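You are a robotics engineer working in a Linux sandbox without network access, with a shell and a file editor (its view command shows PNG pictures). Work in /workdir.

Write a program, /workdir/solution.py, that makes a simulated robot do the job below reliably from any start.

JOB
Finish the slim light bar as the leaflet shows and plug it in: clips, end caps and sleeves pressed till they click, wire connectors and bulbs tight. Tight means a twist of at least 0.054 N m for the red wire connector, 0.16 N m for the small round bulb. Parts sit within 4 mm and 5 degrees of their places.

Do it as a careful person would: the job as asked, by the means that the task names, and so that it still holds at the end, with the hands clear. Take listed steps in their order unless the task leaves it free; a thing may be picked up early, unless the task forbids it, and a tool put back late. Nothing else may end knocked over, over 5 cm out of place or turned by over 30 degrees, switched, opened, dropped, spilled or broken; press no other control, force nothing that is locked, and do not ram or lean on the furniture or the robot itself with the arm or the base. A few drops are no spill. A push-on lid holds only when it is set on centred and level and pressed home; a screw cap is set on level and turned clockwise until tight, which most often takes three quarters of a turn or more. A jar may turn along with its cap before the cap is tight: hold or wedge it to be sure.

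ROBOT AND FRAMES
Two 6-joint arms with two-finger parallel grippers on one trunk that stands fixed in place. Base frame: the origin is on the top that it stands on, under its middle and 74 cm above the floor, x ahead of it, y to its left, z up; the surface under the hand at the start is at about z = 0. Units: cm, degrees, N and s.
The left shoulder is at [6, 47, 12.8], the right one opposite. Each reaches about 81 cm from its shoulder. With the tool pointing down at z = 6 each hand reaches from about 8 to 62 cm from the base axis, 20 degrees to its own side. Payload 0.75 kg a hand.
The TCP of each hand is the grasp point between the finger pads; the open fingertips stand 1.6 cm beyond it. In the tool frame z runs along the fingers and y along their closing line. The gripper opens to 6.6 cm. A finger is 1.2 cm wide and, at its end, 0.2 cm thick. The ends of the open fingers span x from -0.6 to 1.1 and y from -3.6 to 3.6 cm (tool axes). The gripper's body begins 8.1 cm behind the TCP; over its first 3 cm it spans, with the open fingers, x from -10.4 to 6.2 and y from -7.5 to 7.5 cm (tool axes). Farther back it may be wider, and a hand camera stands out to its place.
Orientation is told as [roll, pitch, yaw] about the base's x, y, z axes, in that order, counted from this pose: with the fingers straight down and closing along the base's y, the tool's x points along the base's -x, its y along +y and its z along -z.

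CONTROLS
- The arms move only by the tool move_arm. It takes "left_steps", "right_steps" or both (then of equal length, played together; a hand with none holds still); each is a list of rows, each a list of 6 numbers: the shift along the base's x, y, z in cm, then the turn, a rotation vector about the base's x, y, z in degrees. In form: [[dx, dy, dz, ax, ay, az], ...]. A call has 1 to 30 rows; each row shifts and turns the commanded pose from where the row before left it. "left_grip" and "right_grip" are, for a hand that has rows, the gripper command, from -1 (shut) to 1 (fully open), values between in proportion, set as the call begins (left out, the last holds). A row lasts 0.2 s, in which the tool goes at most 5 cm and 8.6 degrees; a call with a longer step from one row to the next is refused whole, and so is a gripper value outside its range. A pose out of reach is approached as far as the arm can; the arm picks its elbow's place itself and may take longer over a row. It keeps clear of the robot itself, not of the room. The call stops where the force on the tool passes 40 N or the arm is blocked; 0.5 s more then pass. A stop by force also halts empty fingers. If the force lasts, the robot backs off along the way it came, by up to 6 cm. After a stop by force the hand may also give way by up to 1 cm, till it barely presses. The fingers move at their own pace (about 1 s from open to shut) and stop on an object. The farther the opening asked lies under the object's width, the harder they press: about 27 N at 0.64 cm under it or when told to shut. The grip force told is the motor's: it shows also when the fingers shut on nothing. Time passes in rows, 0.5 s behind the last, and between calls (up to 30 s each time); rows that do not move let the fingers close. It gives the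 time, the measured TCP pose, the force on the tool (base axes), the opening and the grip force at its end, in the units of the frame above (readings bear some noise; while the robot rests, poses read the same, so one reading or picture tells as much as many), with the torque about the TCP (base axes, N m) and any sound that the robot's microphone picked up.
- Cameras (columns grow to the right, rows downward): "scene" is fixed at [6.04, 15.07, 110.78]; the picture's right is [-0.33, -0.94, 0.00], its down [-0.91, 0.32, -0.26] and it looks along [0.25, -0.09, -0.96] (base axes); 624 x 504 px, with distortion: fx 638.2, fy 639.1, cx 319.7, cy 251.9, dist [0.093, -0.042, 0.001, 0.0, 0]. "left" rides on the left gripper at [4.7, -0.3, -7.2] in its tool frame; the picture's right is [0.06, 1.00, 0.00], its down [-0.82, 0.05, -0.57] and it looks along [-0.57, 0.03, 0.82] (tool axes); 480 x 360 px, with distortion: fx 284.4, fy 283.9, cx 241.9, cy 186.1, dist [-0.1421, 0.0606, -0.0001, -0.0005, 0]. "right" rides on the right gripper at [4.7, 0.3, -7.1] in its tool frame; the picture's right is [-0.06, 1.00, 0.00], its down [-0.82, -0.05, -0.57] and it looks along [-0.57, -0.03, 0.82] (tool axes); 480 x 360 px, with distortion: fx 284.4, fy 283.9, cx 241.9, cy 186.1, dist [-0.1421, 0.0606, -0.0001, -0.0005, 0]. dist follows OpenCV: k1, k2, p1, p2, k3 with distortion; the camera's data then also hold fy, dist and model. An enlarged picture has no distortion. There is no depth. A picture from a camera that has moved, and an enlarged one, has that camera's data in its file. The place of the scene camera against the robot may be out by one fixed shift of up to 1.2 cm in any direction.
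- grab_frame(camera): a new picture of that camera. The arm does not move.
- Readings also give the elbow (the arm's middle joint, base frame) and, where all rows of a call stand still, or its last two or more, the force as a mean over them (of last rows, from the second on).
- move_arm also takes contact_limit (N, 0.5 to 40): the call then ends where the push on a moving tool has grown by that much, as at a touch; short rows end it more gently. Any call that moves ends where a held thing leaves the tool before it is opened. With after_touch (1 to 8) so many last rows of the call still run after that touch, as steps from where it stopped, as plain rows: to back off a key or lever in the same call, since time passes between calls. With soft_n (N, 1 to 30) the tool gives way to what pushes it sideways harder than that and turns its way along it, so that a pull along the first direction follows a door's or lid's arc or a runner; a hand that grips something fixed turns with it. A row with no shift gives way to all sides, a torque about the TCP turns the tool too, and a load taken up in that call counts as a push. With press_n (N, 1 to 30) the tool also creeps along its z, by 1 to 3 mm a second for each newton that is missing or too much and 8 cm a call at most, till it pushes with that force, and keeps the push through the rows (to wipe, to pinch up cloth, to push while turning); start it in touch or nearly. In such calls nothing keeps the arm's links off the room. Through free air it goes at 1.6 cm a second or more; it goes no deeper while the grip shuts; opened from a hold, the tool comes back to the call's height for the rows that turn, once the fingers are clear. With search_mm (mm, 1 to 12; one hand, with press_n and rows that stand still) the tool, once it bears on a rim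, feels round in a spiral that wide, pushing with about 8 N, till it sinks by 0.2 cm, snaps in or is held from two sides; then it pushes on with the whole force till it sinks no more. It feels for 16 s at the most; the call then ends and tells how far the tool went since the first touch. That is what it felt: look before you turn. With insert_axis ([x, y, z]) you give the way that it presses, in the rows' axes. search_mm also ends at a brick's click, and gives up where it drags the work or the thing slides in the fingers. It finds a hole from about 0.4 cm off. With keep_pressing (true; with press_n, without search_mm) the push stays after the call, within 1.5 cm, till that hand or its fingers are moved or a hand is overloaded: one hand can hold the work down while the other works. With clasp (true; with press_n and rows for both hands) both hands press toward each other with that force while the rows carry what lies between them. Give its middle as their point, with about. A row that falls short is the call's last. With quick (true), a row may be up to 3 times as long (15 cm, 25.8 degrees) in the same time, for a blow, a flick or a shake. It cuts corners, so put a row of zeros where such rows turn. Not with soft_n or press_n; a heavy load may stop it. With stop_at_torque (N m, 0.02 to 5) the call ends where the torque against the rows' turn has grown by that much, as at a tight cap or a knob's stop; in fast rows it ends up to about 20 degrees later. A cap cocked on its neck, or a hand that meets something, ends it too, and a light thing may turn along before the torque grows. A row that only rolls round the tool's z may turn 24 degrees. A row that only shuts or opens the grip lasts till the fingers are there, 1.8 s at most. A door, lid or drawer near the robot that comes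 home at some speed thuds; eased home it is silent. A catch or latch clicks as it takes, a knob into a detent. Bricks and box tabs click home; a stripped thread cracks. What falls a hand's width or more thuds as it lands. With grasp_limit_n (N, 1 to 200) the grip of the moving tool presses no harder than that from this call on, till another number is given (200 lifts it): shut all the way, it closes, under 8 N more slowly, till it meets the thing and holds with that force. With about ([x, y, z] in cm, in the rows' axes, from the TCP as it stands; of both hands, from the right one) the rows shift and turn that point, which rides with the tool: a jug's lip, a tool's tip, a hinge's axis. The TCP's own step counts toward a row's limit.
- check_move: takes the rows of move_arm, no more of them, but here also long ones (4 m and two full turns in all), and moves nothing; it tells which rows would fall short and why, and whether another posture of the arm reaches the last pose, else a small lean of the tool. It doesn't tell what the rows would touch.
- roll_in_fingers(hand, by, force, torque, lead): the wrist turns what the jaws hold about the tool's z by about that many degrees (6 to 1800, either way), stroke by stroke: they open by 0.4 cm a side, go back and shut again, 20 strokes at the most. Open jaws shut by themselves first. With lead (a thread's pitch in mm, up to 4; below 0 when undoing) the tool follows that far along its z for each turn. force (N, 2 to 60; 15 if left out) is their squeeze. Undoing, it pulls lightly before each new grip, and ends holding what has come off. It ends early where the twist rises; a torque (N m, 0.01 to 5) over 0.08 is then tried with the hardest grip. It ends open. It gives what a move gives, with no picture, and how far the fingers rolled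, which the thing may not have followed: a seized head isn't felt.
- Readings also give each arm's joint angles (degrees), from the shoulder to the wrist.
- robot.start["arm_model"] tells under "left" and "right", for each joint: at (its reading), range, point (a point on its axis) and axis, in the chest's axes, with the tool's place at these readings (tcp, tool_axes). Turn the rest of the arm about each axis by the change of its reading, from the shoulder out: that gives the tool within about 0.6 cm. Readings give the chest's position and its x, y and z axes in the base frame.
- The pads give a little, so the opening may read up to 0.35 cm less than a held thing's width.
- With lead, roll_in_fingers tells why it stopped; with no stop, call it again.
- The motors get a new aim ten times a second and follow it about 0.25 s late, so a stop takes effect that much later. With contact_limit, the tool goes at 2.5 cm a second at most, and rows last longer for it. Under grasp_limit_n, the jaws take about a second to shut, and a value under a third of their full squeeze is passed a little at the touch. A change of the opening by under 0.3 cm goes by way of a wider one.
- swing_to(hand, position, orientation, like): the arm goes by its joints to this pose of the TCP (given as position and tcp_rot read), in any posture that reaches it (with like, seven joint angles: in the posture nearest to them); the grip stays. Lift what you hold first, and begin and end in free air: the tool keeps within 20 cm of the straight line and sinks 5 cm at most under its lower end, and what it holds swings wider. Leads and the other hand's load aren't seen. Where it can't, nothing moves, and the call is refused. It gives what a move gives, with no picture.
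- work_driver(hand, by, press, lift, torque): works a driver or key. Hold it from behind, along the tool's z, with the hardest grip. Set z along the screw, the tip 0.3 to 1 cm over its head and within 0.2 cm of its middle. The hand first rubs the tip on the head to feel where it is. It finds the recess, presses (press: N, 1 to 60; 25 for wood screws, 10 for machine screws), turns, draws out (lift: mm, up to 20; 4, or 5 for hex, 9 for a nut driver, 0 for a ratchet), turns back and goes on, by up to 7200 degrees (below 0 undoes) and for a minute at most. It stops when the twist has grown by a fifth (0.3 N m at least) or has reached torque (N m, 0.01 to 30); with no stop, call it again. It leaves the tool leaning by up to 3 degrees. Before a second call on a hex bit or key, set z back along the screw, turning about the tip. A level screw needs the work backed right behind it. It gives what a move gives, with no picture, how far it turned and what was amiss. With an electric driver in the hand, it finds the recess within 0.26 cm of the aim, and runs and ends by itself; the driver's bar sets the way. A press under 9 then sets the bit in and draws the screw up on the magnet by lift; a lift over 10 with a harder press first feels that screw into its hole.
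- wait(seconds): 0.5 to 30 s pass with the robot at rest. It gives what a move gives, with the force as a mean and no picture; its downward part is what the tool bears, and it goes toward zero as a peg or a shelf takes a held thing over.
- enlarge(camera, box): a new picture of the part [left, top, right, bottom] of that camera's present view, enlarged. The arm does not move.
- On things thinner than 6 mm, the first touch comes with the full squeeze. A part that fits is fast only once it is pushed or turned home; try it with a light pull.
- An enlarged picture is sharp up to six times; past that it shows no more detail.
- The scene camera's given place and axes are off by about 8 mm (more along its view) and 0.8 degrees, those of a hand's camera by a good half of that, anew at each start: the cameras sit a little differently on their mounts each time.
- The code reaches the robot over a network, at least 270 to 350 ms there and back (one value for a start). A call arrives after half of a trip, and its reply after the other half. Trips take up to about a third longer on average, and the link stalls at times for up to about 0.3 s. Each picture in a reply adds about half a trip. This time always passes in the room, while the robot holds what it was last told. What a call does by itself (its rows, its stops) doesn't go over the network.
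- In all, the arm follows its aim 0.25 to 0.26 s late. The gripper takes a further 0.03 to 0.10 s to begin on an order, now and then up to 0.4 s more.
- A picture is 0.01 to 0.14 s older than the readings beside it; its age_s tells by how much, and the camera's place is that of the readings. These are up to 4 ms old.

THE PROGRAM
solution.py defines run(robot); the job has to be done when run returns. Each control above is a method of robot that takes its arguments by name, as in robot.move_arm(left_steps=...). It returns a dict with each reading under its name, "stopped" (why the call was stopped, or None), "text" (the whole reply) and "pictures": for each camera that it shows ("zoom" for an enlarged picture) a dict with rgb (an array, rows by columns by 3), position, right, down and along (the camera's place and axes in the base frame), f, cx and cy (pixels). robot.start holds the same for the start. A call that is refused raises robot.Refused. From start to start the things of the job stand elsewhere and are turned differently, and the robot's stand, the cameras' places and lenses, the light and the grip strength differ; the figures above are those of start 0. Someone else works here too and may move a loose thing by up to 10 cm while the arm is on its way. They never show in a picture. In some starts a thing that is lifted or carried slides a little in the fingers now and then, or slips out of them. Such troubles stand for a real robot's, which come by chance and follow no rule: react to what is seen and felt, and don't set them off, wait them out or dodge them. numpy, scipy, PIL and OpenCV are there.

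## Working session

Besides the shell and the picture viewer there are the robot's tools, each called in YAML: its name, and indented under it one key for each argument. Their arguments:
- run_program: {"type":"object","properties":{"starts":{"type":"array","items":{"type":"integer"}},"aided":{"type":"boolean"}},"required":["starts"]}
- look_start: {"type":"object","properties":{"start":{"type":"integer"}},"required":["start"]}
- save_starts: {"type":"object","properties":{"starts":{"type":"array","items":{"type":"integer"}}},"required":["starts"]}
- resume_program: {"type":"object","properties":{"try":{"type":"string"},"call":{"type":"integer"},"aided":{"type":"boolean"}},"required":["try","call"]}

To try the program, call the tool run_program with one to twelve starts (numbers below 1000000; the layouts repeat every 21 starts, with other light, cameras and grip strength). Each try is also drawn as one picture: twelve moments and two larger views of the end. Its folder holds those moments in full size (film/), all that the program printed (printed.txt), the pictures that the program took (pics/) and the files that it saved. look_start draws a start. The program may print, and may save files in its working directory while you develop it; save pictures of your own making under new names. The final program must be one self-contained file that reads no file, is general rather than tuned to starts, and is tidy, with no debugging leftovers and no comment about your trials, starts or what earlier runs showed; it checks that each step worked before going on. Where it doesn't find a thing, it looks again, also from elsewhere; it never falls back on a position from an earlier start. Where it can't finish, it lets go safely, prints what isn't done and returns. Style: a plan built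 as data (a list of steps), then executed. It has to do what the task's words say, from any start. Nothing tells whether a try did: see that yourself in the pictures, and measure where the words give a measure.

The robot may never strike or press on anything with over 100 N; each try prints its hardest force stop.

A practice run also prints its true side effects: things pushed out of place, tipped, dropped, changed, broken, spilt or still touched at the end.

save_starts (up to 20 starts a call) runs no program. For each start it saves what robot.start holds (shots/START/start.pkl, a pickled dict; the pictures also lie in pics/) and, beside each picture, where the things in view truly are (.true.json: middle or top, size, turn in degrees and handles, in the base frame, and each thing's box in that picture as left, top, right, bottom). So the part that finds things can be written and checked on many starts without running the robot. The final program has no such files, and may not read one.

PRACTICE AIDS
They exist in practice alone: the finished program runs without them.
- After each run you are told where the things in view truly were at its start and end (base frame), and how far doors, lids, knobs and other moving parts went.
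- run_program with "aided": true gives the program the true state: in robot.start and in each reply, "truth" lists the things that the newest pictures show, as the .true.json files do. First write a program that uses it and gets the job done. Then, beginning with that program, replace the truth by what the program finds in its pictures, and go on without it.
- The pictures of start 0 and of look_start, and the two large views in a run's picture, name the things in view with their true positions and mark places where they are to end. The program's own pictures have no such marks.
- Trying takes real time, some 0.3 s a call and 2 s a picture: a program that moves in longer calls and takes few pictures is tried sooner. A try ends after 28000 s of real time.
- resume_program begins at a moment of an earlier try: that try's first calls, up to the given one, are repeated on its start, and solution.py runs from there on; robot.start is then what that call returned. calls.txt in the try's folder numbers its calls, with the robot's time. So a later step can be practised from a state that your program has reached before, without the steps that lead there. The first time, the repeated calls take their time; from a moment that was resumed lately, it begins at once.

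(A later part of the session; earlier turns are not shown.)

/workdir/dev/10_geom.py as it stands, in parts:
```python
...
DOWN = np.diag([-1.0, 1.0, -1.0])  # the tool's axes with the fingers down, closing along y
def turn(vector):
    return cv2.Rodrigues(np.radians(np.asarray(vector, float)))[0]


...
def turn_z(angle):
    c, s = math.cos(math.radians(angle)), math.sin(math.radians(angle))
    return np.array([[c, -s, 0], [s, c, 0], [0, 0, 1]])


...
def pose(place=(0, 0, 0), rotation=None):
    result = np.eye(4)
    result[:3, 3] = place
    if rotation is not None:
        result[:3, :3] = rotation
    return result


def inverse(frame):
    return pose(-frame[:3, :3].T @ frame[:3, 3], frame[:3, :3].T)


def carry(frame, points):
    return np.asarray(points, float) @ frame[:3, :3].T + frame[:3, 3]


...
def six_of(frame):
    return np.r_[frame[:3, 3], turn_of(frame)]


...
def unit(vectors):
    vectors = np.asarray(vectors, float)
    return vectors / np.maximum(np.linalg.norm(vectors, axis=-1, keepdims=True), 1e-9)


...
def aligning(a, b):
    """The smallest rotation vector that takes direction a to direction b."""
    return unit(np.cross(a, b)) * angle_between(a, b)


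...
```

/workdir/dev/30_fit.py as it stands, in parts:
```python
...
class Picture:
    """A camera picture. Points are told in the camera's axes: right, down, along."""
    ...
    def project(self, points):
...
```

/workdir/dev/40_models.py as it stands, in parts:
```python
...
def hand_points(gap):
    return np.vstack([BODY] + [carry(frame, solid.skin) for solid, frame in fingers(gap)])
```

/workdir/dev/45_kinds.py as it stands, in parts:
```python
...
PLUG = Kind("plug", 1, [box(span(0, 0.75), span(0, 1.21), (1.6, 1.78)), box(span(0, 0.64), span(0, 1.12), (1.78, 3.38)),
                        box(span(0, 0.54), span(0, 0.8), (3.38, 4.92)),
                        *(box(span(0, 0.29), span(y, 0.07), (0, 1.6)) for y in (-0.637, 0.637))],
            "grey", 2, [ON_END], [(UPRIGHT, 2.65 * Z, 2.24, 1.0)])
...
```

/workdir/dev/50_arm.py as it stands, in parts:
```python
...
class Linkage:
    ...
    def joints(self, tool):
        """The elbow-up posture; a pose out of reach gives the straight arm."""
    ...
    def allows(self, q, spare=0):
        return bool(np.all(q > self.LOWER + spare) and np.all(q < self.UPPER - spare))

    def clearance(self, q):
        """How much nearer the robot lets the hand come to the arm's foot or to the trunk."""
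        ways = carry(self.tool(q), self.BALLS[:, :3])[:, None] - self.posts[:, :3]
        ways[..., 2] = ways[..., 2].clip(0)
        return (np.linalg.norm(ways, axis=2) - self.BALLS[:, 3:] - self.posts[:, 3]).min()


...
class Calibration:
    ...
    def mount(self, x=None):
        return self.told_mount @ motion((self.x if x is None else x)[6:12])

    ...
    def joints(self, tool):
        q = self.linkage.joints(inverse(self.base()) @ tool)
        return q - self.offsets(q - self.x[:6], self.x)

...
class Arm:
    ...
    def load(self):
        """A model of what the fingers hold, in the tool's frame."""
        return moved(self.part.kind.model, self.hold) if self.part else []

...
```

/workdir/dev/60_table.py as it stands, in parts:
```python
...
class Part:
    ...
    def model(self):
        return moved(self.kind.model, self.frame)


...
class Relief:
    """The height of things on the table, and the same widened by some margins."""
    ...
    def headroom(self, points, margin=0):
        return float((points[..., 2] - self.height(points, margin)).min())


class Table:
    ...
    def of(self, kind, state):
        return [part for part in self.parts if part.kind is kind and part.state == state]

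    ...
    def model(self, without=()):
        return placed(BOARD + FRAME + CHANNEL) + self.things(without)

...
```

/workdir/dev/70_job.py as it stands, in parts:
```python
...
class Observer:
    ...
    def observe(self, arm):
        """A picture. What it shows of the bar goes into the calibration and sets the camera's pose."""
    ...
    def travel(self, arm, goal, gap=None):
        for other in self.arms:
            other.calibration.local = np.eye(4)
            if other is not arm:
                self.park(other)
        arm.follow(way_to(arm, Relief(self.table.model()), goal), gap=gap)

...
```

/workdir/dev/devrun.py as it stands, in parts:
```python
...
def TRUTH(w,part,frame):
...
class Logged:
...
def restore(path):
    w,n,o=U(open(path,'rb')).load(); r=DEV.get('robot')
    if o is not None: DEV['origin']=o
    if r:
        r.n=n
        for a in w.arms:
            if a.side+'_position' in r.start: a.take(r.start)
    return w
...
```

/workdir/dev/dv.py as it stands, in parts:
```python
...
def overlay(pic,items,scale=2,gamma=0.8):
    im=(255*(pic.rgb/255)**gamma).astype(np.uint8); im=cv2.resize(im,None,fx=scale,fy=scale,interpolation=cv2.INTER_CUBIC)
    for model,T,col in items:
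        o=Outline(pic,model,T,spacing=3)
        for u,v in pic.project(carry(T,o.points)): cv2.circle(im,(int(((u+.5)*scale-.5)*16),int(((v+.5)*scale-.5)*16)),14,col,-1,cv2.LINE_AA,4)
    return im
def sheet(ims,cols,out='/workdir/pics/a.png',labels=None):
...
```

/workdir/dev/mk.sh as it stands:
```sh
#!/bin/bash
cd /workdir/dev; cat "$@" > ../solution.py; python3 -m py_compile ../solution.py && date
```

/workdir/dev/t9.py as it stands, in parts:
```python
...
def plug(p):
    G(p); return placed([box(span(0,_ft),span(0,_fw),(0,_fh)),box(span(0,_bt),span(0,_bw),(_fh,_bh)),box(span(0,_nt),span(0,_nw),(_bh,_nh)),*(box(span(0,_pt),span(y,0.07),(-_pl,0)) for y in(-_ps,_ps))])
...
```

```bash
cd /workdir/dev; cat sh.py; ls ../runs/041_start7/ov | awk -F_ '$1>=645 && $1<=800' | grep -v bar | tr '\n' ' '
```

```text
# usage: sh.py run [n|list of picture numbers] : contact sheet of the program's pictures
import sys,glob,cv2,numpy as np,os
from PIL import Image
d='/workdir/runs/'+sys.argv[1]+('/' if '/' in sys.argv[1] else '/pics/')
fs=sorted(glob.glob(d+'*.png')+glob.glob(d+'*.jpg'),key=lambda f:int(os.path.basename(f).split('_')[0]))
a=sys.argv[2:]
if len(a)==1 and a[0].startswith('-'): fs=fs[int(a[0]):]
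elif a: fs=[f for f in fs if str(int(os.path.basename(f).split('_')[0])) in a]
n=len(fs); cols=1 if n==1 else 2 if n<=4 else 3 if n<=9 else 4
sc=min(1500/cols/480,2.2); ims=[]
for f in fs:
    im=np.array(Image.open(f).convert('RGB')); im=(255*(im/255)**0.8).astype(np.uint8); k=min(sc*480/im.shape[1],sc*360/im.shape[0]); im=cv2.resize(im,None,fx=k,fy=k,interpolation=cv2.INTER_CUBIC)
    cv2.putText(im,os.path.basename(f),(4,16),0,0.5,(255,255,0),1,cv2.LINE_AA); ims.append(im)
h=max(i.shape[0] for i in ims);w=max(i.shape[1] for i in ims);W=np.zeros((h*((n+cols-1)//cols),w*cols,3),np.uint8)
for k,i in enumerate(ims): W[k//cols*h:k//cols*h+i.shape[0],k%cols*w:k%cols*w+i.shape[1]]=i
Image.fromarray(W).save('/workdir/pics/a.png')
645_sight.jpg 647_sight.jpg 652_feel.jpg 655_feel.jpg 657_feel.jpg 659_feel.jpg 661_feel.jpg 663_feel.jpg 665_feel.jpg 667_feel.jpg 669_feel.jpg 671_feel.jpg 673_feel.jpg 675_feel.jpg 677_feel.jpg 679_feel.jpg 681_feel.jpg 683_feel.jpg 685_feel.jpg 687_feel.jpg 689_feel.jpg 691_feel.jpg 693_feel.jpg 695_feel.jpg 697_feel.jpg 699_feel.jpg 701_feel.jpg 703_feel.jpg 705_feel.jpg 707_feel.jpg 709_feel.jpg 711_feel.jpg 713_feel.jpg 715_feel.jpg 717_feel.jpg 719_feel.jpg 721_feel.jpg 723_feel.jpg 740_sight.jpg 742_sight.jpg 747_feel.jpg 750_feel.jpg 752_feel.jpg 754_feel.jpg 756_feel.jpg 758_feel.jpg 760_feel.jpg 762_feel.jpg 764_feel.jpg 766_feel.jpg 768_feel.jpg 770_feel.jpg 772_feel.jpg 774_feel.jpg 776_feel.jpg 778_feel.jpg 780_feel.jpg 782_feel.jpg 784_feel.jpg 786_feel.jpg 788_feel.jpg 790_feel.jpg 792_feel.jpg 794_feel.jpg 796_feel.jpg 798_feel.jpg 800_feel.jpg 
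```

```bash
cd /workdir/dev; python3 sh.py 041_start7/ov 647 652 655 659 673 681 715 747 754 1026 1033 1045; grep -E "^(652|655|657|659) .*feel" ../runs/041_start7/log.txt | cut -c1-200
```

```text
652 1482s    feel narrow 0.61 wide 0.72 [ 1.45  0.02  1.07 -0.39 20.68 -0.72]
652 1482s    feel 0.71/57/0.1 [ 1.45  0.03  1.07 -0.42 20.7  -0.75] true-est [-0.13 -0.11  0.84] yaw 179.0/89.4 tilt 90.0/68.5
655 1492s    feel narrow 0.63 wide 0.61 [-0.06  0.11  0.13 -1.19 -0.03 -0.36]
655 1492s    feel 0.63/53/0.9 [ 0.01  0.06 -0.   -0.33 -0.02  0.22] true-est [ 0.72 -0.01  0.53] yaw 91.0/0.1 tilt 21.0/0.7
657 1495s    feel 0.65/55/0.4 [ 0.01  0.02 -0.02 -0.14 -0.01 -0.14] true-est [ 0.79 -0.01  0.51] yaw 91.0/0.4 tilt 21.0/0.4
659 1498s    feel 0.64/54/0.3 [ 0.01  0.01 -0.01 -0.08  0.   -0.16] true-est [0.74 0.03 0.41] yaw 91.0/0.2 tilt 21.0/0.5
```

View /workdir/pics/a.png

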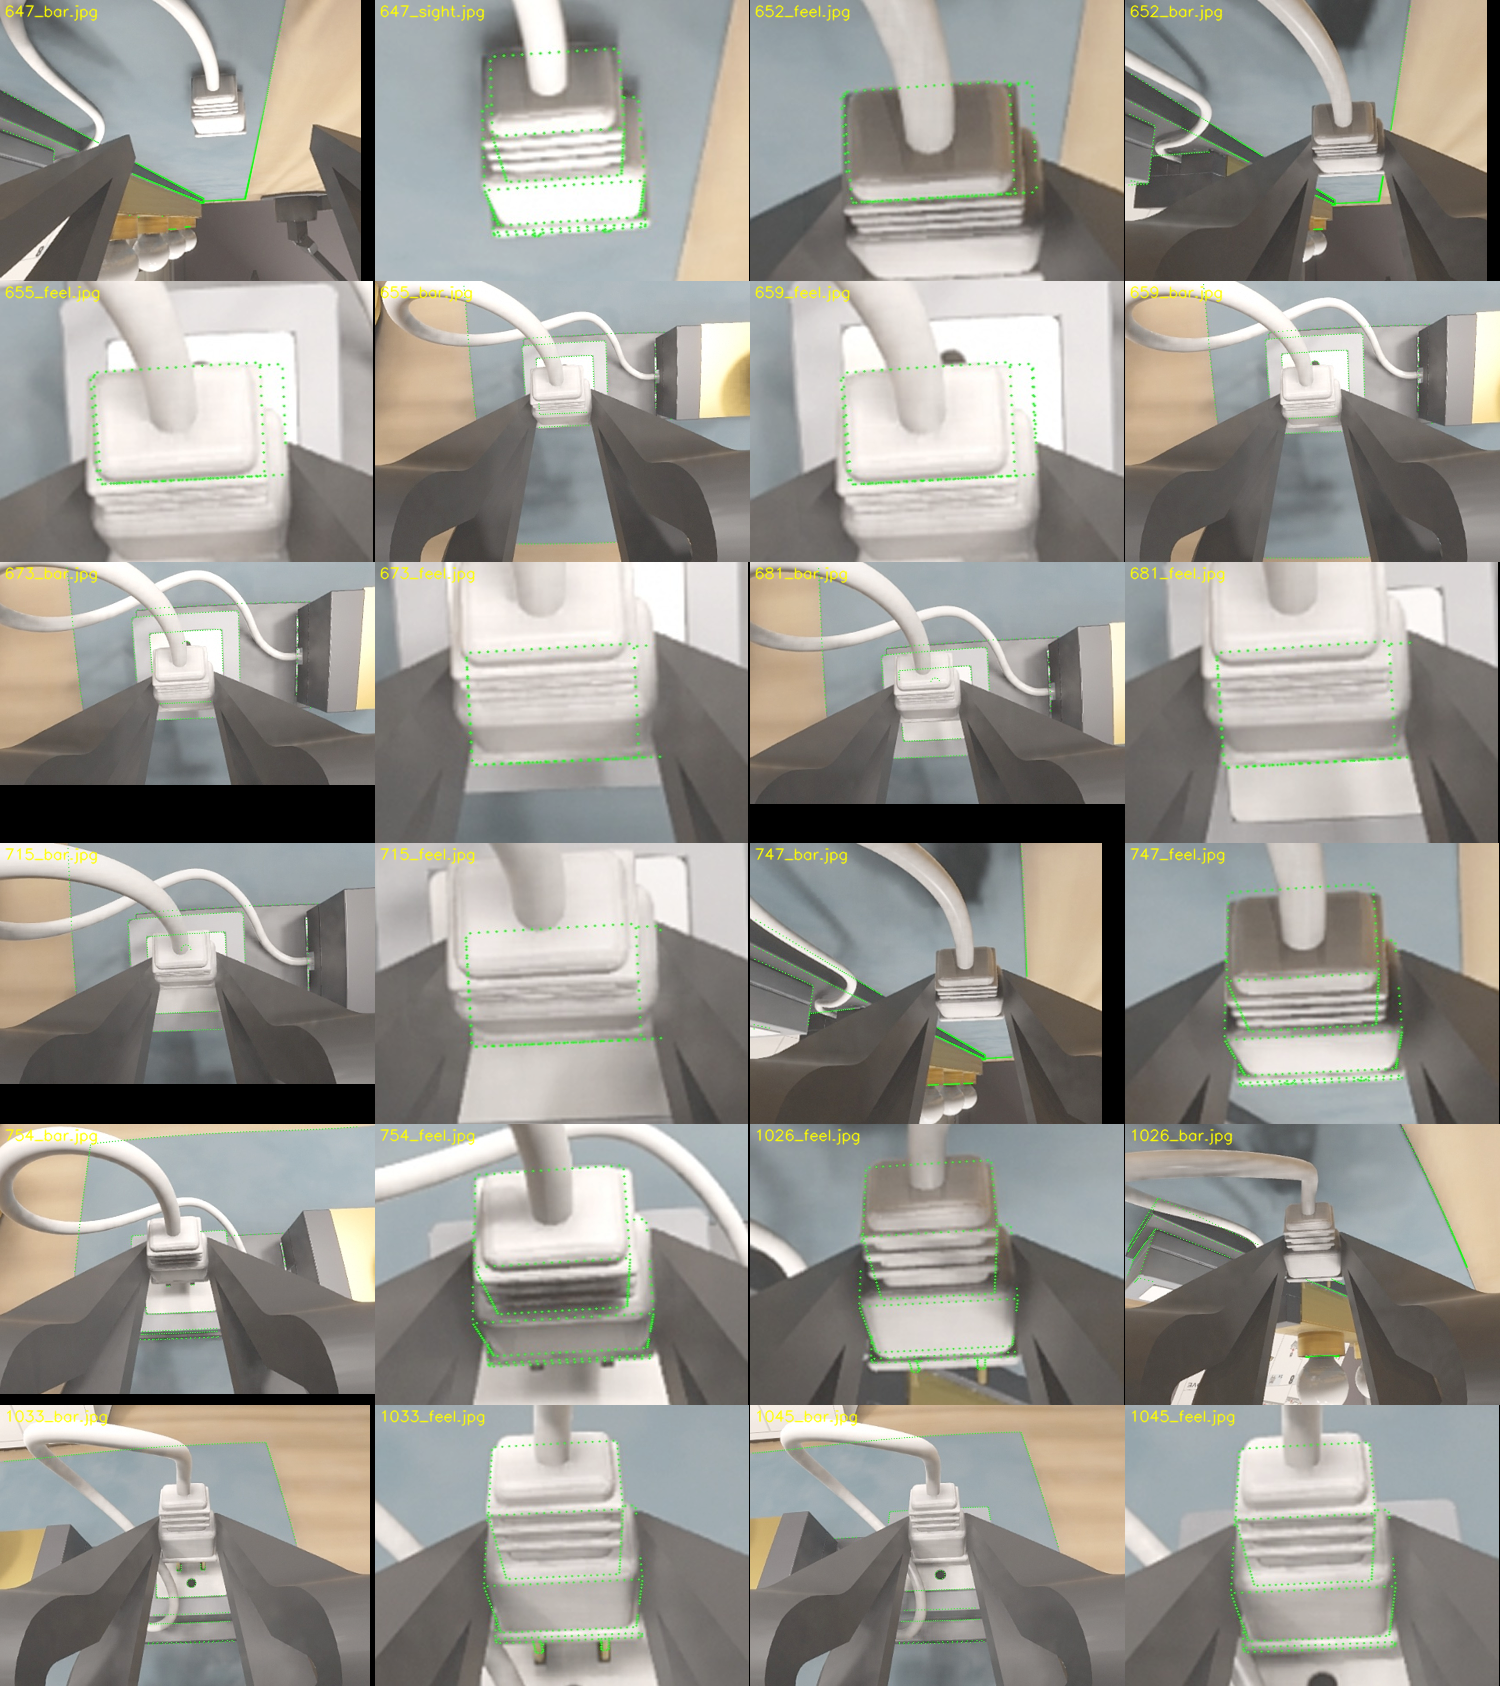

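```bash
cd /workdir/dev; cat > t39.py <<'E'
exec(open('dv.py').read())
def calls(run):
    f=open(f'../runs/{run}/calls.pkl','rb'); out=[]
    while True:
        try: out.append(pickle.load(f))
        except EOFError: return out
if __name__=='__main__':
  for run in sys.argv[1:]:
    C=calls(run); last={}
    for i,(n,kw,r) in enumerate(C):
        for t in r.get('truth',[]):
            if 'plug' in t['name']: last[i]=(t['centre'],t['yaw'],t['tilt'])
    k=sorted(last)[-6:]; print(run,[(i,*last[i]) for i in k])
    t=[t for t in C[k[-1]][2]['truth'] if 'plug' in t['name']][0]
  print(t)
E
python3 t39.py 041_start7 041_start1 041_start16 036_start3
cat > e20.py <<'E'
def run(robot):
    robot=Logged(robot); w=restore('/workdir/runs/041_start7/cp_0.pkl'); arm=w.arms[1]
    part=w.table.of(PLUG,'loose')[0]; c=carry(part.frame,(0,0,2.6)); relief=Relief(w.table.model()); out=[]
    views=[]
    for want in [(0,0,-1),(0.75,0,-0.6),(-0.75,0,-0.6),(0,0.8,-0.6),(0,-0.8,-0.6),(0.9,0,-0.35),(0.5,0.5,-0.7)]:
        best=(99,None)
        for roll in range(0,360,15):
            R=turn(aligning(Z,unit(want)))@turn_z(roll) if want[0] or want[1] else DOWN@turn_z(roll)
            for d in (15,18,22):
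                tool=pose(c-d*unit(want),R)@inverse(arm.calibration.mount()); q=arm.joints(tool)
                if arm.linkage.allows(q,4) and arm.linkage.clearance(q)>2 and relief.headroom(carry(tool,hand_points(6.6)),1)>1.5:
                    best=min(best,(d+abs(q[3])/30+abs(q[5])/60,tool),key=lambda b:b[0])
        print(want,best[0])
        if best[1] is None: continue
        w.travel(arm,best[1],6.6); p=w.observe(arm); x=carry(inverse(p.camera),c); u,v=p.project(x); h=3.2*p.focus[0]/x[2]
        z=robot.enlarge(camera='right',box=[int(u-h*1.33),int(v-h),int(u+h*1.33),int(v+h)])['pictures']['zoom']
        out.append((z,p.camera,p.told,TRUTH(w,part,part.frame)))
    pickle.dump((out,part.frame),open('plug.pkl','wb'))
E
./mk.sh [0-9]*.py devrun.py e20.py; grep "checkpoint 0" ../runs/041_start7/log.txt
```

```text
041_start7 [(1048, [36.4, -23.2, 6.1], -90.0, 6), (1049, [36.4, -23.2, 6.1], -90.0, 6), (1050, [36.4, -23.2, 6.1], -90.0, 6), (1051, [36.4, -23.2, 6.1], -90.0, 6), (1052, [36.4, -23.2, 6.1], -90.0, 6), (1053, [36.4, -23.2, 6.1], -90.0, 6)]
041_start1 [(728, [31.0, -38.2, 6.0], 90.0, 2), (729, [31.0, -38.2, 6.0], 90.0, 2), (730, [31.0, -38.2, 6.0], 90.0, 2), (731, [31.0, -38.2, 6.0], 90.0, 2), (732, [31.0, -38.2, 6.0], 90.0, 2), (733, [31.0, -38.2, 6.0], 90.0, 2)]
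041_start16 [(722, [36.1, -33.3, 6.0], -91.0, 1), (723, [36.1, -33.3, 6.0], -91.0, 1), (724, [36.1, -33.3, 6.0], -91.0, 1), (725, [36.1, -33.3, 6.0], -91.0, 1), (726, [36.1, -33.3, 6.0], -91.0, 1), (727, [36.1, -33.3, 6.0], -91.0, 1)]
036_start3 [(703, [36.0, -23.2, 6.5], 89.0, 1), (704, [36.0, -23.2, 6.5], 89.0, 1), (705, [36.0, -23.2, 6.1], 90.0, 1), (706, [36.0, -23.2, 6.1], 90.0, 1), (707, [36.0, -23.2, 6.1], 90.0, 1), (708, [36.0, -23.2, 6.1], 90.0, 1)]
{'name': 'light bar plug', 'centre': [36.0, -23.2, 6.1], 'size': [2.3, 1.5, 5.0], 'yaw': 90.0, 'tilt': 1, 'foot_top_z': [3.5, 8.6]}
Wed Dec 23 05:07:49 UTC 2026
27 64s checkpoint 0 call 27
```

resume_program:
  try: "041_start7"
  call: 27
  aided: true

```text
start 7: the program ran to its end; ended at 128 s after 25 calls; force stops 0; side effects: none; picture: runs/042_start7/film.png
truly, at the start (base frame, cm): brass cover middle [22.2, 4.9, 2.7], turned 80.0 degrees; yellow cord clip middle [19.5, 43.9, 1.0], turned 25.0 degrees; red wire connector middle [15.4, 33.4, 1.2], turned 5.0 degrees; black end cap middle [50.4, 41.6, 2.7], turned 165.0 degrees; yellow cord clip middle [30.3, 36.0, 1.9], turned -90.0 degrees; red wire connector middle [42.0, 31.2, 2.1], turned 176.0 degrees; black end cap middle [19.4, -23.9, 1.8], turned -172.0 degrees; brass sleeve middle [48.6, 2.0, 2.0], turned -123.0 degrees; small round bulb middle [36.9, 39.8, 4.9], turned 159.0 degrees; brass sleeve middle [47.8, -6.3, 2.0], turned 139.0 degrees; small round bulb middle [21.5, 51.5, 4.0], turned -89.0 degrees; brass sleeve middle [46.4, -24.2, 2.0], turned -80.0 degrees; small round bulb middle [56.1, 33.2, 4.0], turned -97.0 degrees; brass sleeve middle [34.9, -30.7, 2.0], turned 103.0 degrees; small round bulb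 middle [45.8, 10.7, 4.9], turned -90.0 degrees; light bar plug middle [23.6, -22.9, 1.7], turned 180.0 degrees
truly, at the end (base frame, cm): brass cover middle [22.2, 4.9, 2.7], turned 80.0 degrees; yellow cord clip middle [19.5, 43.9, 1.0], turned 25.0 degrees; red wire connector middle [15.4, 33.4, 1.2], turned 5.0 degrees; black end cap middle [50.4, 41.6, 2.7], turned 165.0 degrees; yellow cord clip middle [30.3, 36.0, 1.9], turned -90.0 degrees; black end cap middle [19.4, -23.9, 1.8], turned -172.0 degrees; brass sleeve middle [48.6, 2.0, 2.0], turned -123.0 degrees; small round bulb middle [36.9, 39.8, 4.9], turned 159.0 degrees; brass sleeve middle [47.8, -6.3, 2.0], turned 139.0 degrees; small round bulb middle [21.5, 51.5, 4.0], turned -89.0 degrees; brass sleeve middle [46.4, -24.2, 2.0], turned -80.0 degrees; small round bulb middle [56.1, 33.2, 4.0], turned -97.0 degrees; brass sleeve middle [34.9, -30.7, 2.0], turned 103.0 degrees; small round bulb middle [45.8, 10.7, 4.9], turned -90.0 degrees; light bar plug middle [23.6, -22.9, 1.7], turned 180.0 degrees; light bar cord middle [29.2, -24.4, 1.6]
(0, 0, -1) 15.116267002879955
(0.75, 0, -0.6) 19.722578109486733
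(-0.75, 0, -0.6) 16.78697602875897
(0, 0.8, -0.6) 16.75838536288931
(0, -0.8, -0.6) 17.06950149286375
(0.9, 0, -0.35) 20.494255585476672
(0.5, 0.5, -0.7) 15.550941266834762
```

```bash
cd /workdir/dev; cat > t40.py <<'E'
exec(open('dv.py').read())
out,F=pickle.load(open('../runs/042_start7/plug.pkl','rb'))
def zooms():
    P=[]
    for z,cam,told,t in out:
        p=Picture(z); p.camera=cam@inverse(told)@p.told; P.append(p)
    return P
if __name__=='__main__':
    P=zooms(); print(P[0].size,P[0].focus,six_of(F),out[0][3])
    ims=[overlay(p,[(PLUG.model,inverse(p.camera)@F,(0,255,0))] if len(sys.argv)>1 else [],scale=500/p.size[0],gamma=1.3) for p in P]
    sheet(ims,3)
E
python3 t40.py
```

```text
[480 358] [832.4 832.4] [-12.11 -28.9    1.68  69.92  68.66 -69.82] true-est [-0.05 -0.04  0.01] yaw 180.0/-29.4 tilt 90.0/89.9
```

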